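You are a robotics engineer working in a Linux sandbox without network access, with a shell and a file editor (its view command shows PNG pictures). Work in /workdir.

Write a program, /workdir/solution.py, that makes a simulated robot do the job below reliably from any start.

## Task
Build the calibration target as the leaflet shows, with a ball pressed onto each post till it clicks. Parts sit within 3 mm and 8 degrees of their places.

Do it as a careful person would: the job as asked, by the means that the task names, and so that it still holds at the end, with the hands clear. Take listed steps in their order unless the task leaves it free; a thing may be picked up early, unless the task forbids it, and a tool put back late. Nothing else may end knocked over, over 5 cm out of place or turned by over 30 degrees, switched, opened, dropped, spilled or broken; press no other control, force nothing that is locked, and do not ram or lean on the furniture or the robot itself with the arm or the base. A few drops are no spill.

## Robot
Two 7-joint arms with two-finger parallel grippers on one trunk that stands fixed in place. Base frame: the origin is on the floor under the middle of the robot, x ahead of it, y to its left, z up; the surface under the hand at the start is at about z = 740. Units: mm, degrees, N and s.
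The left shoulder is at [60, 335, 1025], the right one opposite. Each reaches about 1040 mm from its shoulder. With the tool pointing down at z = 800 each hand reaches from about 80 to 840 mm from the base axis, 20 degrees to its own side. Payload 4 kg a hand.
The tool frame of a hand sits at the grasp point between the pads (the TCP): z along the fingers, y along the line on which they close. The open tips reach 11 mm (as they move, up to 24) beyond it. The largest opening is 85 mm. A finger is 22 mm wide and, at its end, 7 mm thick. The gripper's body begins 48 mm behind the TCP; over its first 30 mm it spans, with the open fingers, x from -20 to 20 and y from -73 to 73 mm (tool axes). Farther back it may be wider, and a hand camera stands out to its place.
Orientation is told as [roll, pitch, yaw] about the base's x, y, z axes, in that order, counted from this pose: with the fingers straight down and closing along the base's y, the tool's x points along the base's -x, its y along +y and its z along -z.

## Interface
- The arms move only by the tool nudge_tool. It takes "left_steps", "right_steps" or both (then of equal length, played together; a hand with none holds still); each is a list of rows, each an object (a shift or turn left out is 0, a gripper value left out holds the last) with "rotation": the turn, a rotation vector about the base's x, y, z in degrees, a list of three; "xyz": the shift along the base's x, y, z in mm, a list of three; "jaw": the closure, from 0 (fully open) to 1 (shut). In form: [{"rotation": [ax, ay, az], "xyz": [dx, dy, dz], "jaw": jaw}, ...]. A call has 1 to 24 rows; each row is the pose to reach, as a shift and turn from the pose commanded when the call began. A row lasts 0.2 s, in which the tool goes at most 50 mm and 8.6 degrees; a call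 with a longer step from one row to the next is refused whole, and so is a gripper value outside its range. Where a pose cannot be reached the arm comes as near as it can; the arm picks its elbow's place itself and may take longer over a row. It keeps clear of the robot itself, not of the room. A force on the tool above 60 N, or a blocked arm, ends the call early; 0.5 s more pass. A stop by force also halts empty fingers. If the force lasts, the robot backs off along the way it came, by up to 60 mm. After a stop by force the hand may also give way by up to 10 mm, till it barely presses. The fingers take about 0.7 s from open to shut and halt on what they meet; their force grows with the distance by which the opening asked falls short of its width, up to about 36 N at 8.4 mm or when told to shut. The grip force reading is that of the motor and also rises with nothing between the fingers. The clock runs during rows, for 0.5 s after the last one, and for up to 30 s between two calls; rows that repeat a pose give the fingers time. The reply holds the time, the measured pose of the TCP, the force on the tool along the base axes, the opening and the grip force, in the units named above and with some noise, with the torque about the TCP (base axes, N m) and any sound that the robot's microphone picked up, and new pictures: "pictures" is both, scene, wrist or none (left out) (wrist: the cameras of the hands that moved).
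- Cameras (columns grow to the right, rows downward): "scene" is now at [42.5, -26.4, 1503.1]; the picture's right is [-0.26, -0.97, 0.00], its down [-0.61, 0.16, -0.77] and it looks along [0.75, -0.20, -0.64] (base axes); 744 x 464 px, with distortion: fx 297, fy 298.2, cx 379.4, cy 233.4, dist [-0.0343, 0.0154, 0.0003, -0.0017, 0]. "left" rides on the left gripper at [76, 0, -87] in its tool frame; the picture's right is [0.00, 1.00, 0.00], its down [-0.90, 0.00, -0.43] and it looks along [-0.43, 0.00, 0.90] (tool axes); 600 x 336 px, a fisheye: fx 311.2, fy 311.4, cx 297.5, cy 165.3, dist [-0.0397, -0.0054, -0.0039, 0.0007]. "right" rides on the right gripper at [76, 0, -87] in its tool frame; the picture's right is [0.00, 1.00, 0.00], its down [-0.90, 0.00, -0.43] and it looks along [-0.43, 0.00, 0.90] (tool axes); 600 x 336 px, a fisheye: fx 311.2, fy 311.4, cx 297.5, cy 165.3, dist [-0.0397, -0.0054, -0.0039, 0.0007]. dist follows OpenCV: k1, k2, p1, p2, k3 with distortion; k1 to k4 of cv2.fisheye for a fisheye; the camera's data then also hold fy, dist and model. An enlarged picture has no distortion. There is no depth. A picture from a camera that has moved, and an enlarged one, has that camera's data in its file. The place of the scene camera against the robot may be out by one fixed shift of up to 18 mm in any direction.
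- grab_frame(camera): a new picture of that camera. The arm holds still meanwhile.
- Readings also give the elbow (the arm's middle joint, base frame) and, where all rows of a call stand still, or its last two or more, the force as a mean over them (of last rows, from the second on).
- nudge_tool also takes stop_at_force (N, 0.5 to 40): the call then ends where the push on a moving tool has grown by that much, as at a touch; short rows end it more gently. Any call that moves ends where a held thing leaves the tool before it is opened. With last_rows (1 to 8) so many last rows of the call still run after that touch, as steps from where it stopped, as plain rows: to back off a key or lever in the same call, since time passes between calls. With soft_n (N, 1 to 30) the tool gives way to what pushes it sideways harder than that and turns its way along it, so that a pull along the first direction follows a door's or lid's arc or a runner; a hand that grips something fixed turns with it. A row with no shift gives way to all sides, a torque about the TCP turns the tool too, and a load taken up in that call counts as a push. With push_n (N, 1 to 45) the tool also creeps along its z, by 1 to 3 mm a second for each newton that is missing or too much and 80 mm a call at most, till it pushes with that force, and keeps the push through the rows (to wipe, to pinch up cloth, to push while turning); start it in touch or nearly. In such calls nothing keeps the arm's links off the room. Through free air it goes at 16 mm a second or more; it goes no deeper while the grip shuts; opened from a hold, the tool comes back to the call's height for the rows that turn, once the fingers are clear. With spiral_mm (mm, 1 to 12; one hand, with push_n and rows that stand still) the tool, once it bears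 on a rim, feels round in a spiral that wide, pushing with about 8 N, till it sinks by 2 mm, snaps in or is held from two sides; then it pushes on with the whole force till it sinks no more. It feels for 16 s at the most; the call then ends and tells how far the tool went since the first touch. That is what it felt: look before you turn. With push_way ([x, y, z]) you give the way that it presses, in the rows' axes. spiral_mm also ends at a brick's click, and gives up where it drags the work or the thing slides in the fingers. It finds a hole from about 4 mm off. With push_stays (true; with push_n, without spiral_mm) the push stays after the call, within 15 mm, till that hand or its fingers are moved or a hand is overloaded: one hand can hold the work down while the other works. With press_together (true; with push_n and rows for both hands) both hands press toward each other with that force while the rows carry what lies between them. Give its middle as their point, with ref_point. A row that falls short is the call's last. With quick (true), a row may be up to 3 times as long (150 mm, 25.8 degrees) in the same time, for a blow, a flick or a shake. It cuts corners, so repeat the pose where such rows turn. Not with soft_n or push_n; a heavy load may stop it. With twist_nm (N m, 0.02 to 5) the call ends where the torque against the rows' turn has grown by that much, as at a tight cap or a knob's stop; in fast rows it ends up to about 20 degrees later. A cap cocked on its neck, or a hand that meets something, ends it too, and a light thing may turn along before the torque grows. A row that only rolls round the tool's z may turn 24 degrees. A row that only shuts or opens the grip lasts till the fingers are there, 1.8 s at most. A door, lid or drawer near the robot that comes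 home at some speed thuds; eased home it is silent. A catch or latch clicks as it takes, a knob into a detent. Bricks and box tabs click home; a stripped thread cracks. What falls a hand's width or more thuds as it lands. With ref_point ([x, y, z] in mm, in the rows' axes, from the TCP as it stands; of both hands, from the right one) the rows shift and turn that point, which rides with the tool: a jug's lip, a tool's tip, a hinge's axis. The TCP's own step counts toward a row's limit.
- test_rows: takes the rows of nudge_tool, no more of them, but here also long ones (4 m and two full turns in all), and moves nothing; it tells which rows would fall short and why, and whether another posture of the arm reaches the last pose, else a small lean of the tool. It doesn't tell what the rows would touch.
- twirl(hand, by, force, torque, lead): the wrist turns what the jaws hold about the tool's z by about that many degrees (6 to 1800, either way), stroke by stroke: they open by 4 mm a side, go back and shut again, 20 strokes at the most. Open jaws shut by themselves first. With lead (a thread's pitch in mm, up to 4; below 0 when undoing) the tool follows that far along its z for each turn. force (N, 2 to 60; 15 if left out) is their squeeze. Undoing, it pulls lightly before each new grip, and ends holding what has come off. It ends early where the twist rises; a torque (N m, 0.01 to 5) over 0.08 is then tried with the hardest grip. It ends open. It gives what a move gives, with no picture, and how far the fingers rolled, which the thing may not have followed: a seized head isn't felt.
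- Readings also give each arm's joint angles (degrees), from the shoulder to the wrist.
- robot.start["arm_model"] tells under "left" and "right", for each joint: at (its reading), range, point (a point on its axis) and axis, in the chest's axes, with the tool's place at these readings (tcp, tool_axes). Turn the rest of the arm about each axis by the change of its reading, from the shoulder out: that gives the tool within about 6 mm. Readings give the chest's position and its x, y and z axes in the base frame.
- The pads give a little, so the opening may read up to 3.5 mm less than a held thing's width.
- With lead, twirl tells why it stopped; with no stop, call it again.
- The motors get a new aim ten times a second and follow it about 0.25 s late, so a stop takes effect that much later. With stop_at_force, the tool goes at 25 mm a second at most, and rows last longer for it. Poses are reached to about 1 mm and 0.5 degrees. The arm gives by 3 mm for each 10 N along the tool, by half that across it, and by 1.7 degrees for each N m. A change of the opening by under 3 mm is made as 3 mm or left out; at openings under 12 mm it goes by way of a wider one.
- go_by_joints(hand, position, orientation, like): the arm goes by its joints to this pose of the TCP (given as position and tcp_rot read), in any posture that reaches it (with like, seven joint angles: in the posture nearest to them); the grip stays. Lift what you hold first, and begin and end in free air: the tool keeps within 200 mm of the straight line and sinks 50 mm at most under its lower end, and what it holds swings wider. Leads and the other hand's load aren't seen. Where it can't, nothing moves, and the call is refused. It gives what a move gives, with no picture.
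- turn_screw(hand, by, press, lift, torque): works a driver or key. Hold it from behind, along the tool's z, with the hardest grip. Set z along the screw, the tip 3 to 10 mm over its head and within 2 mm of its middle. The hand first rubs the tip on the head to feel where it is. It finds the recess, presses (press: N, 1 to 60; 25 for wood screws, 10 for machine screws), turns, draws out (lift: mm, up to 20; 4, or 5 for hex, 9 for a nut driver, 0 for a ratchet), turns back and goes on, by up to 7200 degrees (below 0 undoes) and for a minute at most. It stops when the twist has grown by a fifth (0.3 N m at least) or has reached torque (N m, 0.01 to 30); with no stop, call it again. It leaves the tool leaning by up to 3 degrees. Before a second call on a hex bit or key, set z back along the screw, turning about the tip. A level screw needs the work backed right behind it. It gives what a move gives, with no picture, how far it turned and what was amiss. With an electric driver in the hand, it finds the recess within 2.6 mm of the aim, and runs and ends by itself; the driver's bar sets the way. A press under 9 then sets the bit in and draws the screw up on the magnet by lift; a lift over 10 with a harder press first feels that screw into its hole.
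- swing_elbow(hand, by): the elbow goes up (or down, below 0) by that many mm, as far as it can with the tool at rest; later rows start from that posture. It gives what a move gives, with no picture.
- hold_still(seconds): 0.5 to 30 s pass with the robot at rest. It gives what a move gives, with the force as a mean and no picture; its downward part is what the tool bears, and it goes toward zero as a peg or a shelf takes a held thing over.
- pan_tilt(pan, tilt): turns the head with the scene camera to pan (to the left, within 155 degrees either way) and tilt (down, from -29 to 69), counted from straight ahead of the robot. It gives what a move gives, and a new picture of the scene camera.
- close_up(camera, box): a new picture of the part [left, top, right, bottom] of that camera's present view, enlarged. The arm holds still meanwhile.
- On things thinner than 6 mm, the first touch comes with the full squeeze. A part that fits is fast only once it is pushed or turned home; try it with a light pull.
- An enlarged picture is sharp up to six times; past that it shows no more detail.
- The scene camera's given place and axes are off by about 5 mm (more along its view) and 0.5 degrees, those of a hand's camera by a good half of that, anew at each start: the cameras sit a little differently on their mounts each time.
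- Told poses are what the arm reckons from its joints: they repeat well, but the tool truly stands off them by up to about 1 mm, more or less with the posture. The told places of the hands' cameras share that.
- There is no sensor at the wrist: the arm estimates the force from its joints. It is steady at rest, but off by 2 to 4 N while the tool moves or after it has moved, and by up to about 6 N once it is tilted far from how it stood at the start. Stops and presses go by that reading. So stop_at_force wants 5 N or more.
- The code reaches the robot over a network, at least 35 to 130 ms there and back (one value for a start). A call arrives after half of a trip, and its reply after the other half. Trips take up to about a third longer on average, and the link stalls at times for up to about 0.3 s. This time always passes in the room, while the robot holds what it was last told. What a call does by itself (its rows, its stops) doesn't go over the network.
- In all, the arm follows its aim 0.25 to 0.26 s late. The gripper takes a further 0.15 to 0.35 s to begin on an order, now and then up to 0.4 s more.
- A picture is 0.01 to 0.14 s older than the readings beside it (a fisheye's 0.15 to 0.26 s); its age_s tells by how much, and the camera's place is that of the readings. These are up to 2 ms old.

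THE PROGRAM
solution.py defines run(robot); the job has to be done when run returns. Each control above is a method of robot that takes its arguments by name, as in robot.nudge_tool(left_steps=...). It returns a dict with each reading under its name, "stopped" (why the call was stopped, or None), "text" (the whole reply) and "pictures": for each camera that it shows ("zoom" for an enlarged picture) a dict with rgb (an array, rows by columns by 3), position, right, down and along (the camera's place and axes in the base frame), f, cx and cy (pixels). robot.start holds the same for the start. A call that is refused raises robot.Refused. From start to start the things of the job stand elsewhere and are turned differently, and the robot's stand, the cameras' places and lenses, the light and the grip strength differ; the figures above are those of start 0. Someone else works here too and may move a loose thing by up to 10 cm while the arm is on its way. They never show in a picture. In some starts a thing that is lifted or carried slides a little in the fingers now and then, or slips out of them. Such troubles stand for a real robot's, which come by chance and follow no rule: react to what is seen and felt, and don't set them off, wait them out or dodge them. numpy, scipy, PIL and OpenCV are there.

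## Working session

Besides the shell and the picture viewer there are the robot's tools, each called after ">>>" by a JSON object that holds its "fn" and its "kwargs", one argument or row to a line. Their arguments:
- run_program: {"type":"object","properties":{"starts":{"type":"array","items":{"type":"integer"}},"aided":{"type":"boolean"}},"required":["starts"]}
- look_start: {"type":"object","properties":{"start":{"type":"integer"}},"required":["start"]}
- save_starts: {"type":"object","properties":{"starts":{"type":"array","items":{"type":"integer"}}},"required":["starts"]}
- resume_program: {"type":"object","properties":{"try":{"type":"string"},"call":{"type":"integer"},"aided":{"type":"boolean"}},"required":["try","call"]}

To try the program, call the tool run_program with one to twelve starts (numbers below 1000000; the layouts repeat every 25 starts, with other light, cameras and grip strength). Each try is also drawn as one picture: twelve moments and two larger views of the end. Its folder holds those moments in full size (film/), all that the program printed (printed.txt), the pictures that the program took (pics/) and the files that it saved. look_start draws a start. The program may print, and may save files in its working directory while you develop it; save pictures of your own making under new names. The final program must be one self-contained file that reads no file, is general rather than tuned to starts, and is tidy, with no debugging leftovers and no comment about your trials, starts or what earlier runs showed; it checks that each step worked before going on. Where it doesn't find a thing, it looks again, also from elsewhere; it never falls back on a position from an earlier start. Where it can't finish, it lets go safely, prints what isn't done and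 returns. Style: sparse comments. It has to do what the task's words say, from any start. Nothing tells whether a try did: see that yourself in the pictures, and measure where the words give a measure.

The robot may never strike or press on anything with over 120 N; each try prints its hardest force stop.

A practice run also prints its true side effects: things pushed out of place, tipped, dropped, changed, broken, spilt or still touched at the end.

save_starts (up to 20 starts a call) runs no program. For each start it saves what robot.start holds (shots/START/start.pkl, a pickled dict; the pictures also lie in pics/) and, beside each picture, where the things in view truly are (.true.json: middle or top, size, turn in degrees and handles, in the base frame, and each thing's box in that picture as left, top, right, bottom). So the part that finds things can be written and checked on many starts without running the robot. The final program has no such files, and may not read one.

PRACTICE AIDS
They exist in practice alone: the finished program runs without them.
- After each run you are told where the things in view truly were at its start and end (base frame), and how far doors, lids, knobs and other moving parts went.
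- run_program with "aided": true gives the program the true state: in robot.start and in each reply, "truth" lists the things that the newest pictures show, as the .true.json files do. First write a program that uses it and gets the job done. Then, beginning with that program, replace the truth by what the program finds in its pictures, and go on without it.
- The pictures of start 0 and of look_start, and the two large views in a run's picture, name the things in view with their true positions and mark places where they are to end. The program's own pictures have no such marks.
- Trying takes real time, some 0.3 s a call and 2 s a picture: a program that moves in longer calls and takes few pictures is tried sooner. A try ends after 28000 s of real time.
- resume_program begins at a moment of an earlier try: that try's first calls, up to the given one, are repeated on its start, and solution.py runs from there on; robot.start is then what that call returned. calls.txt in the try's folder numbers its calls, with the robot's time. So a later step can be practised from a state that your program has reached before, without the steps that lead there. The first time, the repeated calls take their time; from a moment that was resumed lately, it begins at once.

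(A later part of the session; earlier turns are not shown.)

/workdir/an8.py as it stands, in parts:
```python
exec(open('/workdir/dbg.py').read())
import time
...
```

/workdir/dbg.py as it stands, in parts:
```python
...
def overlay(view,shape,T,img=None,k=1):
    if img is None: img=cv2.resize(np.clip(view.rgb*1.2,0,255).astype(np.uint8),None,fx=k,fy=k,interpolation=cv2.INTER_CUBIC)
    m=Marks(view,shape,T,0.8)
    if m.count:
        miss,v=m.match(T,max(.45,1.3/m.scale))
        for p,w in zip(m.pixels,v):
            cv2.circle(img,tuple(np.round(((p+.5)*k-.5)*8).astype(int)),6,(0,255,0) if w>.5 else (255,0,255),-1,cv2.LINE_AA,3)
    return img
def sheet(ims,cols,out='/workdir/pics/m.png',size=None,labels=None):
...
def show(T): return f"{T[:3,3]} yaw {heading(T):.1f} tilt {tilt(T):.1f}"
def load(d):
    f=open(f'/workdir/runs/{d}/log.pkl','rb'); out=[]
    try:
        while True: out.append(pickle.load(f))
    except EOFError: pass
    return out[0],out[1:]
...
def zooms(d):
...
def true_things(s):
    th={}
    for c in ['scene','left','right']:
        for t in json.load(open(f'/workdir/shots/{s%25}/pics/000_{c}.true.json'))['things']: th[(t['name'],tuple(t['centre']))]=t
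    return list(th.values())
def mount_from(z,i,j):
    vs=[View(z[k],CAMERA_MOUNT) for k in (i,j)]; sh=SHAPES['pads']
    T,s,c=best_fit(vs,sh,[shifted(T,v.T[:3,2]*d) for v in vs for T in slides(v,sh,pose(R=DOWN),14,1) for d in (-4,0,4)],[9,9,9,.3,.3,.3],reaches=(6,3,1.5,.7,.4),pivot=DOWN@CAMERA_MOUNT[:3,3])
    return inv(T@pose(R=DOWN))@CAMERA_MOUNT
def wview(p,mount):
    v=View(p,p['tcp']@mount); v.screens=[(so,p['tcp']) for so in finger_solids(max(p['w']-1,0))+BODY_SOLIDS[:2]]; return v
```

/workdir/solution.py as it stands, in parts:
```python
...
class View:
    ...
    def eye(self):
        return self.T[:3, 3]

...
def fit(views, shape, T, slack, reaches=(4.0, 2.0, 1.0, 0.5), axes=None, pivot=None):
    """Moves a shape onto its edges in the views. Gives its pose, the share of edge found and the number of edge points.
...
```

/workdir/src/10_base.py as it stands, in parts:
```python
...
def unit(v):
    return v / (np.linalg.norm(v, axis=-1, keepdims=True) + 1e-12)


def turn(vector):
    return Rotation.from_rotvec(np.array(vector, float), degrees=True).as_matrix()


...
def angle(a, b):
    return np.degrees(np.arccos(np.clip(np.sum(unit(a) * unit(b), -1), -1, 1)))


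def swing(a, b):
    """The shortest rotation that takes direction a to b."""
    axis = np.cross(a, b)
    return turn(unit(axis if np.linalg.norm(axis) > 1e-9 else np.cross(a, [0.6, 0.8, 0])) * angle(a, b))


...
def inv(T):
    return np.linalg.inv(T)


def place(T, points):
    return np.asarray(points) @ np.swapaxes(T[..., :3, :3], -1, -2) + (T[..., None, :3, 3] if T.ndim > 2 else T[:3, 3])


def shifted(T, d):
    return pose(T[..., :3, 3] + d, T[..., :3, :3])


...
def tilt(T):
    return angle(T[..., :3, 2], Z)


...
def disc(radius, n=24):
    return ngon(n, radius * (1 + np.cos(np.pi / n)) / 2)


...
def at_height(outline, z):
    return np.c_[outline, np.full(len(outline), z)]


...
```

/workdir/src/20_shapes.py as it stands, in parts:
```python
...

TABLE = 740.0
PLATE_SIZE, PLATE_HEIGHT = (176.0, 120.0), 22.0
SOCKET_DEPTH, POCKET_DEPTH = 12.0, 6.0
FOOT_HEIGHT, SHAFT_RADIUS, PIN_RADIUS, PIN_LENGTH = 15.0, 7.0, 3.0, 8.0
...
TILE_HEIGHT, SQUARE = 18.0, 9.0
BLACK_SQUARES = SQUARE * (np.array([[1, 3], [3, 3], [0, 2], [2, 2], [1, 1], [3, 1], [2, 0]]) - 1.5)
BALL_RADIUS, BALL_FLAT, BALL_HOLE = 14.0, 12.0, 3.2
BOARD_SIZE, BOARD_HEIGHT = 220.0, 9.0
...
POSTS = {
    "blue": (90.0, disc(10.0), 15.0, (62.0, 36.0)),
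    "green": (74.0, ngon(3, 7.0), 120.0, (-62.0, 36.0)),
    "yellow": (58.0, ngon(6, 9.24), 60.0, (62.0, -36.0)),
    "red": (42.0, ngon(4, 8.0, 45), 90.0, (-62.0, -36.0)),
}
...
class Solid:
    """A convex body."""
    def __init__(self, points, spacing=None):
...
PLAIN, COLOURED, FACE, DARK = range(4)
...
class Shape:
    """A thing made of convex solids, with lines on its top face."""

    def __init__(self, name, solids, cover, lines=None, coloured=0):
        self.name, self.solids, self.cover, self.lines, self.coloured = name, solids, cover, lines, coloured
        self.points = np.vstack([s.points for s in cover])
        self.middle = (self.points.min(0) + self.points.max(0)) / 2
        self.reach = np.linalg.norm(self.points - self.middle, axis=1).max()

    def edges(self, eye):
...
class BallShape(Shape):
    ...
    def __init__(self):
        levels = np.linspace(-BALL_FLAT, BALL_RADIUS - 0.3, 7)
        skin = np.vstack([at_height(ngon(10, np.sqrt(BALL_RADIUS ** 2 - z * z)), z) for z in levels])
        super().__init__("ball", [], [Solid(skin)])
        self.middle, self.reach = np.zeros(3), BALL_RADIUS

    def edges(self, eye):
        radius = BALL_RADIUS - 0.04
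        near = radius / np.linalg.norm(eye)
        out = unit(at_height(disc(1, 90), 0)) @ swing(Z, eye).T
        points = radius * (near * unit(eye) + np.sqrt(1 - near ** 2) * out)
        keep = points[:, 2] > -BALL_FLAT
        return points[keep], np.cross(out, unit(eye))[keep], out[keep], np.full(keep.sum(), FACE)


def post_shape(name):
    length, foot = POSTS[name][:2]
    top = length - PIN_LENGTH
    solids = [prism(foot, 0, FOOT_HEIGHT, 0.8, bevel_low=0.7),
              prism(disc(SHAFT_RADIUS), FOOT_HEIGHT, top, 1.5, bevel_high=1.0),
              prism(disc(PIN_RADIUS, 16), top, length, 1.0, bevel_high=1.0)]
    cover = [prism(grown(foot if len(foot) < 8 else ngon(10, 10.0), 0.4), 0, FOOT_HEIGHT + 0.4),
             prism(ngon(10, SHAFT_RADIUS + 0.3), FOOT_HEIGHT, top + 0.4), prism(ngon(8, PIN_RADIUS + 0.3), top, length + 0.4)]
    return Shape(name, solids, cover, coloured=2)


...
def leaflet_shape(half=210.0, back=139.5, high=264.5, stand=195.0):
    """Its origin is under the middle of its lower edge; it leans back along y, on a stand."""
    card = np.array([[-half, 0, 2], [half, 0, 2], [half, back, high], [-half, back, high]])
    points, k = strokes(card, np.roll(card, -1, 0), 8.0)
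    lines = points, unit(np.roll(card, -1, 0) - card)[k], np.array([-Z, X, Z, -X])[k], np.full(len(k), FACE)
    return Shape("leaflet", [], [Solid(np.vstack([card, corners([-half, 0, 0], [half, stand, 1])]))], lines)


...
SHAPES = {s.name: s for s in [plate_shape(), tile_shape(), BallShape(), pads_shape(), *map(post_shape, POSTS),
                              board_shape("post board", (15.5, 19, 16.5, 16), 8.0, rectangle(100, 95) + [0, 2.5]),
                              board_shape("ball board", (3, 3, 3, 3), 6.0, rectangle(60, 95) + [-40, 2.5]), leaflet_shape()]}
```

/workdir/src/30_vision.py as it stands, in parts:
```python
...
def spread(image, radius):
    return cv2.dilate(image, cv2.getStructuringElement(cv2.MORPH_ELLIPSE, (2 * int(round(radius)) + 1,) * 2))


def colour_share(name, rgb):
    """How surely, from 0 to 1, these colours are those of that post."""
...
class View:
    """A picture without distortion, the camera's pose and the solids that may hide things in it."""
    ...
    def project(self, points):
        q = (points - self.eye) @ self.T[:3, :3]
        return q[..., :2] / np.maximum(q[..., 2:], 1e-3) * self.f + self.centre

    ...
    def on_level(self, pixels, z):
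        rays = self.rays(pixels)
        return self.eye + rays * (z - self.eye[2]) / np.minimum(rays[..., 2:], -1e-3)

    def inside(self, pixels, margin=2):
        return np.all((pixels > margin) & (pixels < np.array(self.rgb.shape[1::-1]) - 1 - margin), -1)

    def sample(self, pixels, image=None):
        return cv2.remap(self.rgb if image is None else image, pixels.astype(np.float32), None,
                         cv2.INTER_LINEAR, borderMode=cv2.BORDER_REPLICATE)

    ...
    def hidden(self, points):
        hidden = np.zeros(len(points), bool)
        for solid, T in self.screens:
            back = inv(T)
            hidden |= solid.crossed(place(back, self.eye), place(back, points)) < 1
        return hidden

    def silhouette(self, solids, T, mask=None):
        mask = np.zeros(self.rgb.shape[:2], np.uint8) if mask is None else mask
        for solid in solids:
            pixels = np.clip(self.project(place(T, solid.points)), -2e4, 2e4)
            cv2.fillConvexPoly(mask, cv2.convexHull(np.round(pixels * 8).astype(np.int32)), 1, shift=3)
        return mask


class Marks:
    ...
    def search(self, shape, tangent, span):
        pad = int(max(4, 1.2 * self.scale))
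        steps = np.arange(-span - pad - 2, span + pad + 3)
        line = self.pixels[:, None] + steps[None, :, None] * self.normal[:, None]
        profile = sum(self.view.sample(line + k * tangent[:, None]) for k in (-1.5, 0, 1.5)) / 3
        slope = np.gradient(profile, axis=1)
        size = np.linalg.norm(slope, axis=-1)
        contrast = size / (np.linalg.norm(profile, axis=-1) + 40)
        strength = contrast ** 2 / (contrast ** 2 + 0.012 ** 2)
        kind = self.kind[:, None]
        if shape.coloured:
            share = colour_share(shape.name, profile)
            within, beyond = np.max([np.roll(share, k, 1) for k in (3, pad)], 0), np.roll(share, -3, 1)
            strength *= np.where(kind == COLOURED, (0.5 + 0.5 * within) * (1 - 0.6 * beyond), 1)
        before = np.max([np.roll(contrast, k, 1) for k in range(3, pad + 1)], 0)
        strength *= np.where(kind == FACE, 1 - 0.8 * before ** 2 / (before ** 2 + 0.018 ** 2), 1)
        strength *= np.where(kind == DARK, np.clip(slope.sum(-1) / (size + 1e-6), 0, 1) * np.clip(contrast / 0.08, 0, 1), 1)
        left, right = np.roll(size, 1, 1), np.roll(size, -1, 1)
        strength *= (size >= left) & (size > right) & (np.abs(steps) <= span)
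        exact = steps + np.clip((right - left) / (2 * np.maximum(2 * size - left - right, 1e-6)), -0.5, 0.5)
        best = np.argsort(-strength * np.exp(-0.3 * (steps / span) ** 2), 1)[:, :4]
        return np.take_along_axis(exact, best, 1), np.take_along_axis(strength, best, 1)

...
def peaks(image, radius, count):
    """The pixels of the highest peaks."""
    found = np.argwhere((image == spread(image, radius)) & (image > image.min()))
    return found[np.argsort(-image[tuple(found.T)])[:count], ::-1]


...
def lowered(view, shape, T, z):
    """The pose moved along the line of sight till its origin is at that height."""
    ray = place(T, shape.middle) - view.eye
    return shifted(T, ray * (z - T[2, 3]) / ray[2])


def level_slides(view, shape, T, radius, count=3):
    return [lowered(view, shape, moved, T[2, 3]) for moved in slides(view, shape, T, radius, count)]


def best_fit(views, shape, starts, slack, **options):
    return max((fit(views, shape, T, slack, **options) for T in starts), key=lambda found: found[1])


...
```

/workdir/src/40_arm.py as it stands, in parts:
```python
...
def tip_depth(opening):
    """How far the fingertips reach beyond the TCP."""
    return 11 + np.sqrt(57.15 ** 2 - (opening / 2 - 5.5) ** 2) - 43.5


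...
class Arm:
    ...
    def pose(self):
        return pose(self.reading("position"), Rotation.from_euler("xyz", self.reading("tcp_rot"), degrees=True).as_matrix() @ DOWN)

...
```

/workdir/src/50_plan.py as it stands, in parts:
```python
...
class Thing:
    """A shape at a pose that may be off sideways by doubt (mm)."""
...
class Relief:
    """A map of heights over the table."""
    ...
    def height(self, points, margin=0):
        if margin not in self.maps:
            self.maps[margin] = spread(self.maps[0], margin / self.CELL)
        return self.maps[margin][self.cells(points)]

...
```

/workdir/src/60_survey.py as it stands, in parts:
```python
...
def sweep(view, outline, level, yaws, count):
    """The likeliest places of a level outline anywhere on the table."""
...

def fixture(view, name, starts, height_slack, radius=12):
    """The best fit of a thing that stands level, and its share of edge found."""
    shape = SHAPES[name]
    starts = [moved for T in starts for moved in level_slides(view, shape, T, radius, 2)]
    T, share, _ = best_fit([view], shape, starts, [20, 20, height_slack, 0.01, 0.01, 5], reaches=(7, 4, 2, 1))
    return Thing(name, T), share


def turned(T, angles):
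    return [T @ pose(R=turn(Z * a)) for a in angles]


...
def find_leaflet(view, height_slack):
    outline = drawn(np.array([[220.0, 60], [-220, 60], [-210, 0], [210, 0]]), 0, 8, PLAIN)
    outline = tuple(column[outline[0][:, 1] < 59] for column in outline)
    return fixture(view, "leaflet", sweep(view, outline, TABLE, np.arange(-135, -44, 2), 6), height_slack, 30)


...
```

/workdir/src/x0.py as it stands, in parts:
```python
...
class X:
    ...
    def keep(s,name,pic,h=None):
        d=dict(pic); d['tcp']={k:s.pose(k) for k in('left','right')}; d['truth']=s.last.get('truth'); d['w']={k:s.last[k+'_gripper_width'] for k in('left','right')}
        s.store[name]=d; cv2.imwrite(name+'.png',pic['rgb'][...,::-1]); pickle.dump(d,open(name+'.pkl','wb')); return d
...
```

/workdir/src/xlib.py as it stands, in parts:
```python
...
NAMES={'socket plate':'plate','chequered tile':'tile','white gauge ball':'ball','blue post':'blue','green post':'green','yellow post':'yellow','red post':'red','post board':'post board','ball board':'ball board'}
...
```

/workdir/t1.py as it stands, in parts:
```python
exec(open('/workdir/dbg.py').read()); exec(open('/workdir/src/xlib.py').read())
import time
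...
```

```bash
cd /workdir && python3 - <<'EOF'
p='/workdir/src/20_shapes.py'; s=open(p).read()
s=s.replace("np.array([-Z, X, Z, -X])[k], np.full(len(k), FACE)","np.array([Z, -X, -Z, X])[k], np.full(len(k), DARK)"); open(p,'w').write(s)
p='/workdir/src/60_survey.py'; s=open(p).read()
s=s.replace('''    return fixture(view, "leaflet", sweep(view, outline, TABLE, np.arange(-135, -44, 2), 6), height_slack, 30)
''','''    rough, _ = fixture(view, "leaflet", sweep(view, outline, TABLE, np.arange(-135, -44, 2), 6), height_slack, 30)
    return fixture(view, "leaflet", [rough.T @ pose(Y * y) for y in (-16, -8, 0, 8)], height_slack, 1)
''')
s+='''

def balance(view, relief):
    """Gains that give the bare table in this view its usual colour."""
    points = at_height(np.mgrid[330:800:12, -550:550:12].reshape(2, -1).T, TABLE)
    pixels = view.project(points)
    pixels = pixels[view.inside(pixels) & (relief.height(points, 26) <= TABLE) & ~view.hidden(points)]
    return WOOD / np.median(view.sample(pixels[None])[0], 0) if len(pixels) > 20 else np.ones(3)


def rest(name, T, relief):
    """How far a part at this pose has to rise to stand on the relief."""
    points = place(T, SHAPES[name].body)
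    return (relief.height(points) - points[:, 2]).max()


def set_down(view, name, T, supports):
    """The pose moved along the line of sight till the part rests on the table or on a support."""
    shape, options = SHAPES[name], []
    drop = T[2, 3] - place(T, shape.body)[:, 2].min()
    for level in (TABLE + PLATE_HEIGHT, TABLE + BOARD_HEIGHT, TABLE):
        options.append(lowered(view, shape, T, level + drop))
        body = place(options[-1], shape.body)
        if supports.height(body[body[:, 2] < level + 1.5].mean(0)) >= level - 1:
            break
    return options[-1]


def outline_match(view, share, shape, T, radius):
    """Slides a shape's silhouette over an image of how well the colour suits. Gives the score and the shifted pose."""
    middle = place(T, shape.middle)
    shrink = min(1.0, 1.2 / view.scale(middle))
    key = shape.name, round(shrink, 1)
    if key not in view.memory:
        view.memory[key] = np.pad(cv2.resize(share, None, fx=key[1], fy=key[1], interpolation=cv2.INTER_AREA) - 0.3, 200)
    scale = view.scale(middle) * key[1]
    pixels = [(view.project(place(T, solid.points)) + 0.5) * key[1] + 199.5 for solid in shape.solids[:2]]
    low, high = np.floor(np.vstack(pixels).min(0)).astype(int), np.ceil(np.vstack(pixels).max(0)).astype(int) + 1
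    span = int(radius * scale) + 1
    if low.min() < span or np.any(high + span > view.memory[key].shape[::-1]):
        return 0.0, T
    mask = np.zeros((high - low)[::-1], np.uint8)
    for p in pixels:
        cv2.fillConvexPoly(mask, cv2.convexHull(np.round((p - low) * 8).astype(np.int32)), 1, shift=3)
    window = view.memory[key][low[1] - span:high[1] + span, low[0] - span:high[0] + span]
    _, score, _, best = cv2.minMaxLoc(cv2.matchTemplate(window, mask.astype(np.float32), cv2.TM_CCORR))
    return score / scale ** 2, shifted(T, view.T[:3, :2] @ (np.array(best) - span) / scale)


def meeting(views, points):
    """The point nearest to the lines of sight through these points."""
    across = [np.eye(3) - np.outer(ray, ray) for ray in (unit(p - view.eye) for view, p in zip(views, points))]
    return np.linalg.solve(sum(across) + 1e-3 * np.eye(3), sum(A @ p for A, p in zip(across, points)) + 1e-3 * np.mean(points, 0))


def leaning(tilts, step):
    """Upright, and tipped by these angles in all directions about a level y axis."""
    return [np.eye(3)] + [turn(Z * way) @ turn(Y * t) for t in tilts for way in range(0, 360, step)]


def fit_post(views, shares, name, middle, supports, radius):
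    """The pose of the post that lies near middle, and its share of edge found."""
    shape, symmetry = SHAPES[name], POSTS[name][2]
    rough = []
    for R in leaning((90, 72, 108) + ((50, 25) if len(views) > 1 else ()), 12):
        T = pose(middle - R @ shape.middle, R)
        scores, poses = zip(*(outline_match(view, share, shape, T, radius) for view, share in zip(views, shares)))
        T = pose(meeting(views, [place(moved, shape.middle) for moved in poses]) - R @ shape.middle, R)
        rough.append((sum(scores), set_down(views[0], name, T, supports) if len(views) == 1 else T))
    best = rough[:1]
    for score, T in sorted(rough, key=lambda found: -found[0]):
        if len(best) < 4 and all(angle(T[:3, 2], other[:3, 2]) > 40 for _, other in best):
            best.append((score, T))
    top = max(score for score, _ in best)
    found = []
    for score, T in best:
        if score >= top - 0.25 * abs(top):
            upright = tilt(T) < 1
            slack = [4, 4, 4 if len(views) > 1 else 0.2] + ([0.3, 0.3, 15] if upright else [8, 8, 8])
            T, share, _ = best_fit(views, shape, turned(T, np.arange(0, symmetry, 20 if upright else 30)), slack, reaches=(4, 2, 1, 0.5))
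            found.append((share + 0.5 * score / max(top, 1) + 0.03 * upright, T, share))
    return max(found, key=lambda item: item[0])[1:]


def find_post(view, name, free, supports):
    """Things that may be this post, the likeliest first."""
    share = colour_share(name, view.rgb) * free
    count, labels, stats, centres = cv2.connectedComponentsWithStats(spread((share > 0.5).astype(np.uint8), 2))
    found = []
    for k in sorted(range(1, count), key=lambda k: -stats[k, 4])[:4]:
        middle = view.on_level(centres[k], TABLE + 25)
        if 120 < stats[k, 4] / view.scale(middle) ** 2 < 3500:
            view.memory = {}
            own = np.where(free, share * (labels == k), 0.3).astype(np.float32)
            T, edge = fit_post([view], [own], name, middle, supports, 25)
            found.append((edge, Thing(name, T, 3.0 if tilt(T) < 5 else 6.0)))
    return sorted(found, key=lambda item: -item[0])


def bright_spots(view, free, radius, count):
    """Pixels in the middle of whitish patches of about that radius (mm)."""
    white = np.log(view.rgb.min(-1) + 8)
    size = radius * view.scale(np.array([650, 0, TABLE]))
    return peaks((cv2.GaussianBlur(white, (0, 0), 0.45 * size) - cv2.GaussianBlur(white, (0, 0), 1.3 * size)) * free, 0.8 * size, count)


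def pallor(view, centre):
    """How white a ball at this place looks, from 0 to 1."""
    across = swing(Z, view.eye - centre)[:, :2]
    rgb = view.sample(view.project(centre + np.vstack([disc(r, 12) for r in (3, 7, 10.5)]) @ across.T)[None])[0] + 8
    return np.mean((rgb.min(1) > 0.72 * rgb.max(1)) & (rgb.min(1) > 0.55 * rgb.max()) & (rgb.max() > 1.05 * WOOD[0]))


def find_balls(view, free, supports):
    shape, found = SHAPES["ball"], []
    for pixel in bright_spots(view, free, BALL_RADIUS, 24):
        T = set_down(view, "ball", pose(view.on_level(pixel, TABLE + BALL_FLAT)), supports)
        T, share, _ = best_fit([view], shape, level_slides(view, shape, T, 8, 2), [5, 5, 0.1, 0.01, 0.01, 0.01], reaches=(3, 1.5))
        found.append((share * pallor(view, T[:3, 3]), Thing("ball", set_down(view, "ball", T, supports), 3.0)))
    return distinct(found, 20)


def distinct(found, distance):
    best = []
    for score, thing in sorted(found, key=lambda item: -item[0]):
        if all(np.linalg.norm(thing.middle - other.middle) > distance for _, other in best):
            best.append((score, thing))
    return best


def chequers(views, poses):
    """How clearly the tile's pattern shows at these poses."""
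    cells = SQUARE * (np.mgrid[0:4, 0:4].reshape(2, -1).T[1:] - 1.5)
    black = (np.abs(cells[:, None] - BLACK_SQUARES).sum(-1) < 1).any(1)
    total = 0
    for view in views:
        grey = view.sample(view.project(place(poses, at_height(cells, TILE_HEIGHT))), np.log(view.rgb.mean(-1) + 8))
        total += grey[:, ~black].mean(1) - grey[:, black].mean(1) - grey[:, ~black].std(1) - grey[:, black].std(1)
    return total / len(views)


def tile_poses(views, tops):
    """The poses that best explain the pattern with the middle of its face near one of these points."""
    turns = np.array([swing(Z, R[:, 2]) @ turn(Z * yaw) for R in leaning((20,), 45) for yaw in range(0, 360, 10)])
    found = []
    for top in tops:
        poses = pose(top - TILE_HEIGHT * turns[:, :, 2], turns)
        score = chequers(views, poses)
        found += [(score[k], poses[k]) for k in np.argsort(-score)[:2]]
    return [T for _, T in sorted(found, key=lambda item: -item[0])]


def pattern_spots(view, free, count):
    """Pixels amid small black squares on white."""
    grey = np.log(view.rgb.max(-1) + 8)
    size = SQUARE * view.scale(np.array([650, 0, TABLE]))
    dark = np.clip(-spread(-spread(grey, 0.9 * size), 0.9 * size) - grey - 0.5, 0, 0.6) * free
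    return peaks(cv2.GaussianBlur(dark, (0, 0), 1.2 * size), 2 * size, count)


def find_tile(view, free, supports):
    shape, found = SHAPES["tile"], []
    offsets = at_height(np.mgrid[-9:10:3, -9:10:3].reshape(2, -1).T, 0)
    for pixel in pattern_spots(view, free, 3):
        poses = [set_down(view, "tile", T, supports) for T in tile_poses([view], view.on_level(pixel, TABLE + 24) + offsets)[:3]]
        T, share, _ = best_fit([view], shape, poses, [4, 4, 1, 10, 10, 8], reaches=(3, 2, 1))
        found.append((share, Thing("tile", T, 3.0)))
    return distinct(found, 30)
'''
open(p,'w').write(s)
p='/workdir/src/20_shapes.py'; s=open(p).read()
s=s.replace('TABLE = 740.0\n','TABLE, WOOD = 740.0, np.array([156.0, 135, 104])\n')
s=s.replace('''        self.points = np.vstack([s.points for s in cover])
''','''        self.points = np.vstack([s.points for s in cover])
        self.body = np.vstack([s.points for s in solids or cover])
''')
open(p,'w').write(s)
EOF
cat > an9.py <<'EOF'
exec(open('/workdir/dbg.py').read()); exec(open('/workdir/src/xlib.py').read())
import time
V=pickle.load(open('V.pkl','rb')); ims=[]
for s,(rgb,f,c,T,fx) in V.items():
    v=View(dict(rgb=rgb,f=f,cx=c[0]+.5,cy=c[1]+.5),T); v.rgb=rgb
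    fx=[Thing(*a) for a in fx[:3]]+[find_leaflet(v,.1)[0]]; sup=Relief(fx[:3]); v.rgb=v.rgb*balance(v,Relief(fx)).astype(np.float32)
    free=1-spread(v.silhouette(fx[3].shape.cover,fx[3].T),2)
    g=np.stack(np.meshgrid(*map(np.arange,v.rgb.shape[1::-1])),-1); P=v.on_level(g,765); free=free*(np.abs(P[...,1])<620)*(P[...,0]<1020)
    tt=true_things(s); print('start',s,'leaflet',fx[3].T[:2,3]); t0=time.time(); im=np.clip(v.rgb,0,255).astype(np.uint8)
    for n in [*POSTS,'ball','tile']:
        fo=find_post(v,n,free,sup) if n in POSTS else find_balls(v,free,sup)[:6] if n=='ball' else find_tile(v,free,sup)
        out=[]
        for sc,t in fo:
            tr=min([x for x in tt if NAMES.get(x['name'])==n],key=lambda x:np.linalg.norm(t.middle-x['centre']),default=None)
            e=t.middle-tr['centre'] if tr else np.array([99,99,99])
            out.append(f"{sc:.2f}"+(f"{e.round().astype(int)}".replace('  ',' ')+(f"t{tilt(t.T):.0f}/{tr['tilt']}" if tilt(t.T)>3 or (tr['tilt'] and n!='ball') else '') if np.abs(e).max()<40 else f'X{t.middle[:2].round()}'))
            if sc>.3: overlay(v,t.shape,t.T,im)
        print('   ',n,*out,end='')
    print('  ',round(time.time()-t0,1),'s'); ims.append(im[200:700,150:1350])
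sheet(ims[1:4],1)
EOF
python3 an9.py
```

```text
start 0 leaflet [838.07   7.93]
    blue 0.73[0 1 0]    green 0.77[0 1 0]    yellow 0.84[0 1 0]    red 0.58[0 1 0]    ball 0.28[ 1 0 -1] 0.25[ 1 -2 -1] 0.22[ 1 1 -1] 0.22[ 1 1 -1] 0.17X[ 681. -375.] 0.11X[ 524. -243.]    tile 0.95[ 2 -1 0] 0.27X[ 519. -281.] 0.27X[198. 524.]   8.8 s
start 1 leaflet [826.31  50.83]
    blue 0.76[0 1 0]    green 0.68[-1 0 9]t76/75    yellow 0.79[-2 -1 3]t94/94    red 0.59[0 0 0]    ball 0.29[ 0 -1 -1] 0.29[ 0 -1 -1] 0.23[-1 -1 -1] 0.21[ 0 0 -1] 0.10X[543. 358.] 0.09[-20 34 -1]    tile 0.94[ 0 -1 0] 0.30X[ 558. -212.] 0.06X[201. 541.]   8.3 s
start 2 leaflet [779.28 -18.92]
    blue 0.74[-1 0 0]    green 0.77[1 6 0]    yellow 0.80[1 0 0]    red 0.60[-1 0 0]    ball 0.29[ 1 0 -1] 0.29X[569.  16.] 0.26[-21 31  8] 0.26[ 0 0 -1] 0.24[ 0 0 -1] 0.21[ 1 1 -1]    tile 0.95[-1 1 2]t15/14 0.19X[ 576. -142.] 0.09X[219. 513.]   6.5 s
start 4 leaflet [780.62   0.26]
    blue 0.67[0 0 0]    green 0.77[-6 3 0]    yellow 0.78[-1 -1 0]    red 0.56[ 0 -1 0]    ball 0.28X[ 553. -391.] 0.26X[ 530. -393.] 0.25[ 2 -1 -1] 0.23[ 1 -1 -1] 0.23[ 0 -1 -1] 0.21X[ 528. -413.]    tile 0.86[ 1 -1 -1]t22/22 0.17X[197. 523.] 0.14X[192. 188.]   6.6 s
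start 9 leaflet [827.19 127.35]
    blue 0.71[0 0 0]    green 0.63[-20 -5 11]t92/90    yellow 0.79[-1 -2 0]    red 0.56[1 0 0]    ball 0.23[-1 2 -1] 0.22[ 0 2 -1] 0.21[-1 -1 -1] 0.19[ 0 2 -1] 0.19X[ 671. -223.] 0.15X[ 689. -214.]    tile 0.95[0 2 0] 0.22X[538. 355.] 0.21X[ 519. -129.]   7.4 s
start 13 leaflet [789.59 129.81]
    blue 0.73[0 0 0]    green 0.72[-20 -13 17]t68/90    yellow 0.72[-1 -2 3]t94/94    red 0.59[1 1 0]    ball 0.29X[ 609. -229.] 0.25[ 0 1 -1] 0.22[ 0 -1 -1] 0.21[-1 2 -1] 0.19X[ 600. -210.] 0.19[ 0 0 -1]    tile 0.90[0 1 0] 0.24X[197. 527.] 0.17X[198. 182.]   6.6 s
start 17 leaflet [839.01  96.54]
    blue 0.74[0 0 0]    green 0.81[2 6 0]    yellow 0.81[0 0 0]    red 0.57[0 0 0]    ball 0.24[-1 1 -1] 0.21[-1 0 -1] 0.20[ 0 1 -1] 0.17[ 0 -1 -1] 0.11X[ 535. -171.] 0.09X[547. 336.]    tile 0.88[1 0 0] 0.63X[213. 553.] 0.30X[211. 330.]   7.8 s
start 19 leaflet [829.18  37.39]
    blue 0.73[0 0 0]    green 0.75[-3 5 0]    yellow 0.71[0 0 0]    red 0.56[0 0 0]    ball 0.25[ 0 0 -1] 0.21X[ 616. -404.] 0.21[ 0 0 -1] 0.21[ 0 0 -1] 0.20[ 0 0 -1] 0.15X[ 615. -382.]    tile 0.90[0 0 0] 0.27X[211. 546.] 0.13X[ 223. -395.]   7.6 s
start 22 leaflet [838.14 114.95]
    blue 0.68[0 0 0]    green 0.77[-1 -2 0]    yellow 0.57[-4 -5 5]t104/94    red 0.53[1 0 0]    ball 0.26X[ 697. -314.] 0.22[-1 2 -1] 0.21X[ 673. -300.] 0.20[ 1 1 -1] 0.20[ 0 0 -1] 0.18[ 1 2 -1]    tile 0.86[-1 3 1]t18/17 0.48X[213. 533.] 0.24X[211. 292.]   7.4 s
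```

```bash
cd /workdir && python3 - <<'EOF'
p='/workdir/src/20_shapes.py'; s=open(p).read()
s=s.replace('''    return Shape(name, solids, cover, coloured=2)
''','''    return Shape(name, solids, cover, coloured=2, middle=Z * length / 2)
''')
s=s.replace('''    def __init__(self, name, solids, cover, lines=None, coloured=0):''','''    def __init__(self, name, solids, cover, lines=None, coloured=0, middle=None):''')
s=s.replace('''        self.middle = (self.points.min(0) + self.points.max(0)) / 2
        self.reach = np.linalg.norm(self.points - self.middle, axis=1).max()
''','''        self.middle = (self.points.min(0) + self.points.max(0)) / 2 if middle is None else middle
''')
s=s.replace('''        super().__init__("ball", [], [Solid(skin)])
        self.middle, self.reach = np.zeros(3), BALL_RADIUS
''','''        super().__init__("ball", [], [Solid(skin)], middle=np.zeros(3))
''')
s=s.replace('SOCKET_DEPTH, POCKET','SOCKET_DEPTH, POCKET')
open(p,'w').write(s)
EOF
python3 - <<'EOF'
exec(open('/workdir/dbg.py').read())
z=zooms('010_start7'); M=mount_from(z,0,1); sh=SHAPES['ball']; ims=[]
for i,p in ((34,[642.6,-269.4,761]),(40,[791.7,-373.4,752.5]),(36,None),(42,None),(48,None),(54,None),(39,[559.4,-44.2,796]),(57,[664.8,-140.7,844])):
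    v=wview(z[i],M); T=pose(p) if p else pose(place(z[i]['tcp'],[0,0,tip_depth(28)-7]))
    T,s,c=fit([v],sh,T,[3,3,3,.01,.01,.01],reaches=(2,1,.5)); im=overlay(v,sh,T); ims.append(im); print(round(s,2),T[:3,3] if p else place(inv(z[i]['tcp']),T[:3,3]))
V=pickle.load(open('V.pkl','rb'))
for s,k in ((2,0),(2,1),(9,0),(13,1)):
    rgb,f,c,T,fx=V[s]; v=View(dict(rgb=rgb,f=f,cx=c[0]+.5,cy=c[1]+.5),T); v.rgb=rgb
    t=sorted([t for t in true_things(s) if 'gauge' in t['name']],key=lambda t:t['centre'][0])[k]; T=pose(np.array(t['centre'])-Z)
    T,sc,c=fit([v],sh,T,[3,3,.1,.01,.01,.01],reaches=(2,1,.5)); im=overlay(v,sh,T,k=8); u,w=((v.project(T[:3,3]))*8).astype(int); ims.append(im[w-200:w+200,u-200:u+200])
sheet(ims,4,size=400)
EOF
```

```text
0.55 [ 642.69 -269.55  761.43]
0.56 [ 791.66 -373.42  752.59]
0.4 [-0.45  0.2  17.87]
0.55 [ 0.42 -0.03 16.94]
0.51 [ 0.88  0.   16.8 ]
0.42 [-0.32 -0.09 16.76]
0.5 [559.52 -43.94 795.74]
0.85 [ 664.55 -140.13  844.59]
```

View /workdir/pics/m.png

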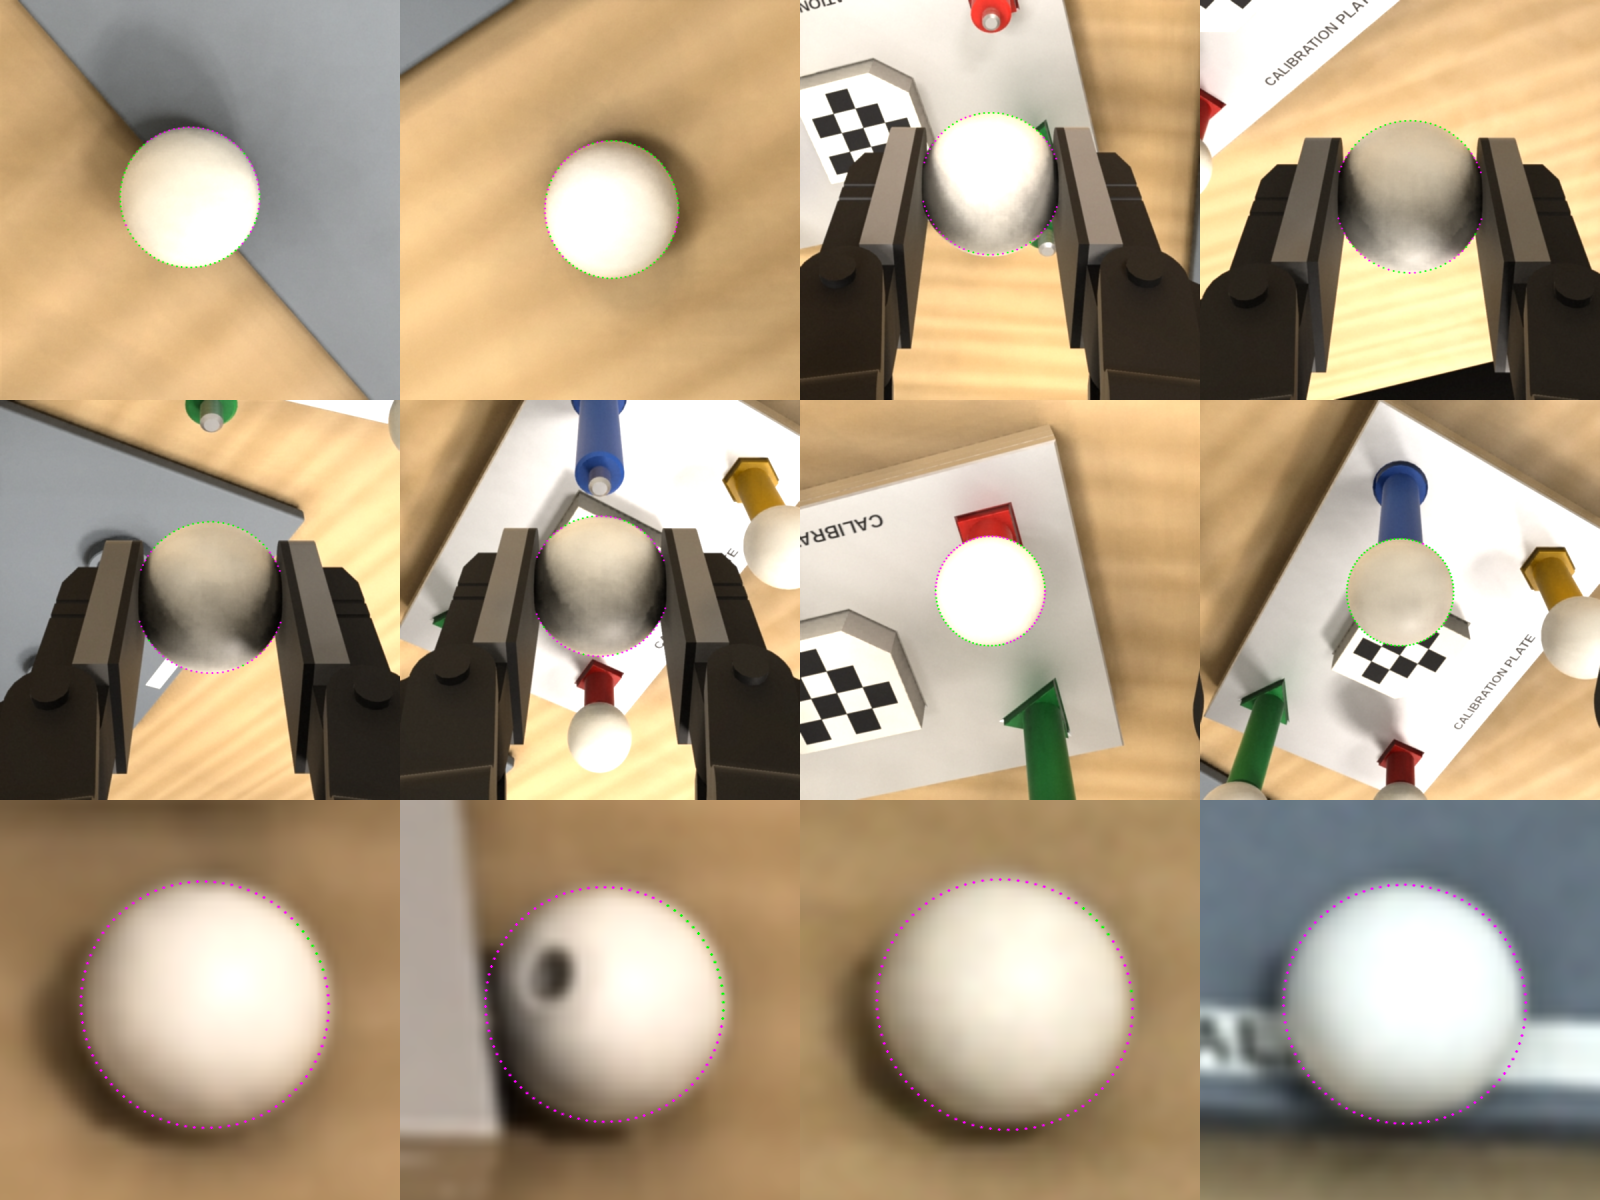

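```bash
cd /workdir && python3 - <<'EOF'
p='/workdir/src/20_shapes.py'; s=open(p).read()
s=s.replace("np.full(keep.sum(), FACE)","np.full(keep.sum(), PLAIN)")
open(p,'w').write(s)
p='/workdir/src/30_vision.py'; s=open(p).read()
s=s.replace('''        profile = sum(self.view.sample(line + k * tangent[:, None]) for k in (-1.5, 0, 1.5)) / 3
''','''        lanes = [self.view.sample(line + k * tangent[:, None]) for k in (-1.5, 0, 1.5)]
        profile = sum(lanes) / 3
''')
s=s.replace('''        strength = contrast ** 2 / (contrast ** 2 + 0.012 ** 2)
''','''        askew = np.linalg.norm(lanes[2] - lanes[0], axis=-1) / (3 * size + 1e-6)
        strength = contrast ** 2 / (contrast ** 2 + 0.012 ** 2) / (1 + (askew / 0.45) ** 4)
''')
open(p,'w').write(s)
p='/workdir/src/60_survey.py'; s=open(p).read()
s=s.replace('''for y in (-16, -8, 0, 8)], height_slack, 1)''','''for y in (-20, -15, -10, -5, 0, 5)], height_slack, 1, (2, 1, 1))''')
s=s.replace('''def fixture(view, name, starts, height_slack, radius=12):''','''def fixture(view, name, starts, height_slack, radius=12, reaches=(7, 4, 2, 1)):''').replace('''0.01, 0.01, 5], reaches=(7, 4, 2, 1))''','''0.01, 0.01, 5], reaches=reaches)''')
open(p,'w').write(s)
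s=open('an9.py').read()
s=s.replace("[*POSTS,'ball','tile']","['tile',*POSTS,'ball']").replace("        out=[]\n","        out=[]\n        if n=='tile': free=free*(1-v.silhouette(fo[0][1].shape.cover,fo[0][1].T))\n").replace("(P[...,0]<1020)","(P[...,0]<1020)*(P[...,0]>270)")
s=s.replace("fx[3].T[:2,3])","fx[3].T[:2,3]+[96,0]-[t for p in zooms(f'008_start{s}') for t in p['truth'] or [] if 'leaflet' in t['name']][0]['centre'][:2])")
open('an9.py','w').write(s)
EOF
python3 an9.py
```

```text
start 0 leaflet [15.06 -0.07]
    tile 0.86[ 2 -1 0] 0.12X[543. 243.] 0.11X[ 519. -282.]    blue 0.57[0 1 0]    green 0.62[-2 -2 0]    yellow 0.63[0 1 0]    red 0.39[0 1 0]    ball 0.82[ 1 0 -1] 0.70[ 1 1 -1] 0.69[ 1 1 -1] 0.67[ 2 -2 -1] 0.26X[556. -23.] 0.22X[582. 122.]   6.9 s
start 1 leaflet [14.32 -4.17]
    tile 0.84[ 0 -1 0] 0.17X[ 559. -212.] 0.06X[594. 147.]    blue 0.62[0 1 0]    green 0.53[-4 -1 11]t75/75    yellow 0.59[-3 -1 3]t94/94    red 0.39[-1 0 0]    ball 0.77[ 0 -1 -1] 0.76[ 0 -1 -1] 0.69[ 0 -1 -1] 0.62[ 0 0 -1] 0.19X[578.  -4.] 0.18X[824.  55.]   6.4 s
start 2 leaflet [ 3.27 -0.92]
    tile 0.90[-1 1 2]t15/14 0.09X[ 574. -143.] 0.07X[498. 241.]    blue 0.61[-1 0 0]    green 0.64[-1 4 0]    yellow 0.64[0 0 0]    red 0.41[-1 0 0]    ball 0.76[ 0 0 -1] 0.68[ 1 0 -1] 0.64[ 1 0 -1] 0.57[ 1 1 -1] 0.22[-21 31  8] 0.21X[569.  16.]   6.1 s
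start 4 leaflet [3.61 0.21]
    tile 0.73[ 1 -1 -1]t22/22 0.06X[508. 265.] 0.04X[ 469. -281.]    blue 0.55[0 0 0]    green 0.63[-4 0 0]    yellow 0.61[-1 -1 0]    red 0.36[ 0 -1 0]    ball 0.74[ 1 0 -1] 0.67[ 1 0 -1] 0.64[ 2 -1 -1] 0.64[ 1 -1 -1] 0.21X[490. -39.] 0.18X[577. -49.]   6.3 s
start 9 leaflet [ 4.18 -1.65]
    tile 0.86[0 2 0] 0.11X[557. 341.] 0.04X[ 519. -129.]    blue 0.57[0 0 0]    green 0.49[-17 -6 13]t92/90    yellow 0.64[-1 -2 0]    red 0.38[ 0 -1 0]    ball 0.70[ 0 0 -1] 0.69[ 0 2 -1] 0.64[ 1 2 -1] 0.52[ 0 2 -1] 0.12X[ 545. -117.] 0.11X[560. 329.]   6.0 s
start 13 leaflet [3.59 0.81]
    tile 0.79[0 1 0] 0.16X[ 533. -145.] 0.05X[486. 327.]    blue 0.58[0 0 0]    green 0.59[-18 -13 20]t68/90    yellow 0.56[-1 -2 3]t93/94    red 0.38[1 1 0]    ball 0.72[ 0 0 -1] 0.72[ 1 -1 -1] 0.61[ 1 0 -1] 0.53[ 0 2 -1] 0.17X[560.  84.] 0.13X[509. 341.]   5.4 s
start 17 leaflet [ 3.99 -0.46]
    tile 0.73[1 0 0] 0.11X[532. 345.]    blue 0.62[0 0 0]    green 0.72[3 3 0]    yellow 0.63[0 0 0]    red 0.41[0 0 0]    ball 0.73[ 0 0 -1] 0.62[ 0 1 -1] 0.56[ 0 0 -1] 0.48[ 0 -1 -1] 0.23X[585.  26.] 0.11X[ 535. -171.]   5.6 s
start 19 leaflet [4.18 4.39]
    tile 0.79[0 0 0] 0.18X[539. 264.] 0.06X[ 595. -189.]    blue 0.61[0 0 0]    green 0.62[-3 2 0]    yellow 0.51[0 0 0]    red 0.36[0 0 0]    ball 0.71[ 1 0 -1] 0.70[ 0 1 -1] 0.69[ 0 -1 -1] 0.56[ 0 0 -1] 0.17X[600.  90.] 0.13X[ 631. -418.]   5.4 s
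start 22 leaflet [4.14 2.94]
    tile 0.71[-1 3 1]t18/17 0.09X[551. 374.] 0.03X[ 551. -209.]    blue 0.54[0 0 0]    green 0.68[-2 -5 0]    yellow 0.47[-4 -4 5]t102/94    red 0.34[1 0 0]    ball 0.67[ 2 1 -1] 0.55[ 1 1 -1] 0.52[ 0 1 -1] 0.45[ 2 2 -1] 0.14X[ 706. -320.] 0.13X[ 579. -160.]   5.4 s
```

```bash
cd /workdir && python3 - <<'EOF'
exec(open('/workdir/dbg.py').read())
V=pickle.load(open('V.pkl','rb')); ims=[]
for s in (0,1,2):
    rgb,f,c,T,fx=V[s]; v=View(dict(rgb=rgb,f=f,cx=c[0]+.5,cy=c[1]+.5),T); v.rgb=rgb
    L,sc=find_leaflet(v,.1); print(show(L.T),sc)
    for y in (-18,-15,-12,-9,-6,-3,0):
        T,sc,_=fit([v],L.shape,L.T@pose(Y*y),[20,20,.1,.01,.01,5],reaches=(2,1,1)); print('   ',y,show(T),round(sc,2))
    ims.append(overlay(v,L.shape,L.T)[:400,480:1000])
sheet(ims,3)
EOF
```

```text
[838.06   7.93 739.92] yaw -91.5 tilt 0.0 0.5978994525907687
    -18 [821.06  11.76 739.9 ] yaw -92.5 tilt 0.0 0.32
    -15 [827.32  10.79 739.95] yaw -91.8 tilt 0.0 0.57
    -12 [827.32  10.8  739.95] yaw -91.8 tilt 0.0 0.57
    -9 [827.32  10.79 739.95] yaw -91.8 tilt 0.0 0.57
    -6 [827.32  10.77 739.95] yaw -91.8 tilt 0.0 0.57
    -3 [838.13   7.92 739.88] yaw -91.5 tilt 0.0 0.6
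    0 [838.14   7.92 739.88] yaw -91.5 tilt 0.0 0.6
[826.32  50.83 739.87] yaw -88.9 tilt 0.0 0.6076848201459707
    -18 [813.2   54.3  739.89] yaw -89.9 tilt 0.0 0.44
    -15 [815.37  52.7  739.89] yaw -89.1 tilt 0.0 0.6
    -12 [815.37  52.7  739.89] yaw -89.1 tilt 0.0 0.6
    -9 [815.37  52.7  739.89] yaw -89.1 tilt 0.0 0.6
    -6 [815.37  52.7  739.89] yaw -89.1 tilt 0.0 0.6
    -3 [826.41  50.83 739.81] yaw -88.9 tilt 0.0 0.61
    0 [826.41  50.83 739.8 ] yaw -88.9 tilt 0.0 0.61
[779.27 -18.92 740.02] yaw -89.2 tilt 0.0 0.5862577118874716
    -18 [769.36 -19.28 740.02] yaw -89.8 tilt 0.0 0.26
    -15 [770.05 -19.01 740.01] yaw -89.9 tilt 0.0 0.26
    -12 [770.08 -18.99 740.01] yaw -89.9 tilt 0.0 0.26
    -9 [779.26 -18.91 740.04] yaw -89.2 tilt 0.0 0.59
    -6 [779.27 -18.91 740.04] yaw -89.2 tilt 0.0 0.59
    -3 [779.26 -18.92 740.04] yaw -89.2 tilt 0.0 0.59
    0 [779.26 -18.92 740.04] yaw -89.2 tilt 0.0 0.59
```

View /workdir/pics/m.png

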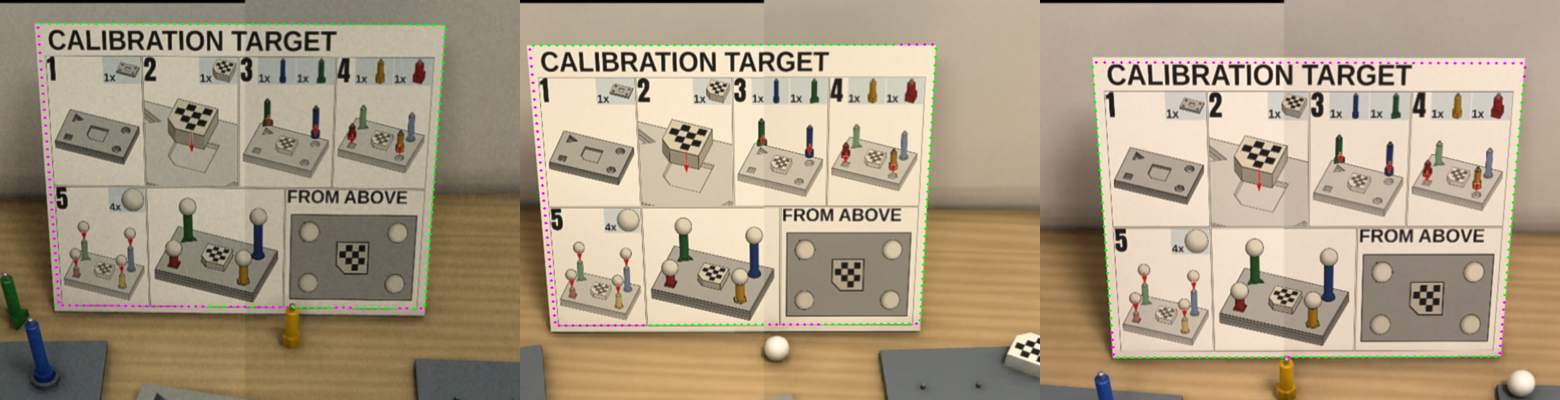

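```bash
cd /workdir && python3 - <<'EOF'
exec(open('/workdir/dbg.py').read())
V=pickle.load(open('V.pkl','rb')); D=[]
for s in V:
    rgb,f,c,T,fx=V[s]; v=View(dict(rgb=rgb,f=f,cx=c[0]+.5,cy=c[1]+.5),T); v.rgb=rgb
    t=[t for p in zooms(f'008_start{s}') for t in p['truth'] or [] if 'leaflet' in t['name']][0]
    D.append((v,pose([*t['centre'][:2],740],turn(Z*t['yaw']))@pose(Y*-93)))
for half in (210,):
  for back,high in ((139.5,264.5),(139.5,267),(142,267),(145,265),(148,265),(139.5,269),(135,270)):
    sh=leaflet_shape(half,back,high); r=[fit([v],sh,T,[20,20,.1,.01,.01,5],reaches=(4,2,1,1)) for v,T in D]
    print(half,back,high,np.array([x[1] for x in r]),np.mean([(inv(T)@x[0])[:2,3] for x,(v,T) in zip(r,D)],0))
EOF
```

```text
210 139.5 264.5 [0.57 0.6  0.59 0.58 0.62 0.59 0.6  0.59 0.61] [-0.3   0.81]
210 139.5 267 [0.59 0.6  0.58 0.58 0.69 0.62 0.61 0.6  0.64] [-0.31  0.89]
210 142 267 [0.64 0.69 0.67 0.65 0.92 0.82 0.79 0.69 0.85] [-0.33  0.97]
210 145 265 [0.55 0.61 0.59 0.56 0.87 0.75 0.68 0.58 0.71] [-0.38  0.86]
210 148 265 [0.75 0.79 0.79 0.77 0.79 0.78 0.81 0.79 0.77] [-0.18  0.65]
210 139.5 269 [0.78 0.81 0.78 0.75 0.82 0.85 0.86 0.82 0.88] [-0.37  1.01]
210 135 270 [0.56 0.55 0.53 0.53 0.78 0.64 0.6  0.57 0.7 ] [-0.41  0.99]
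```

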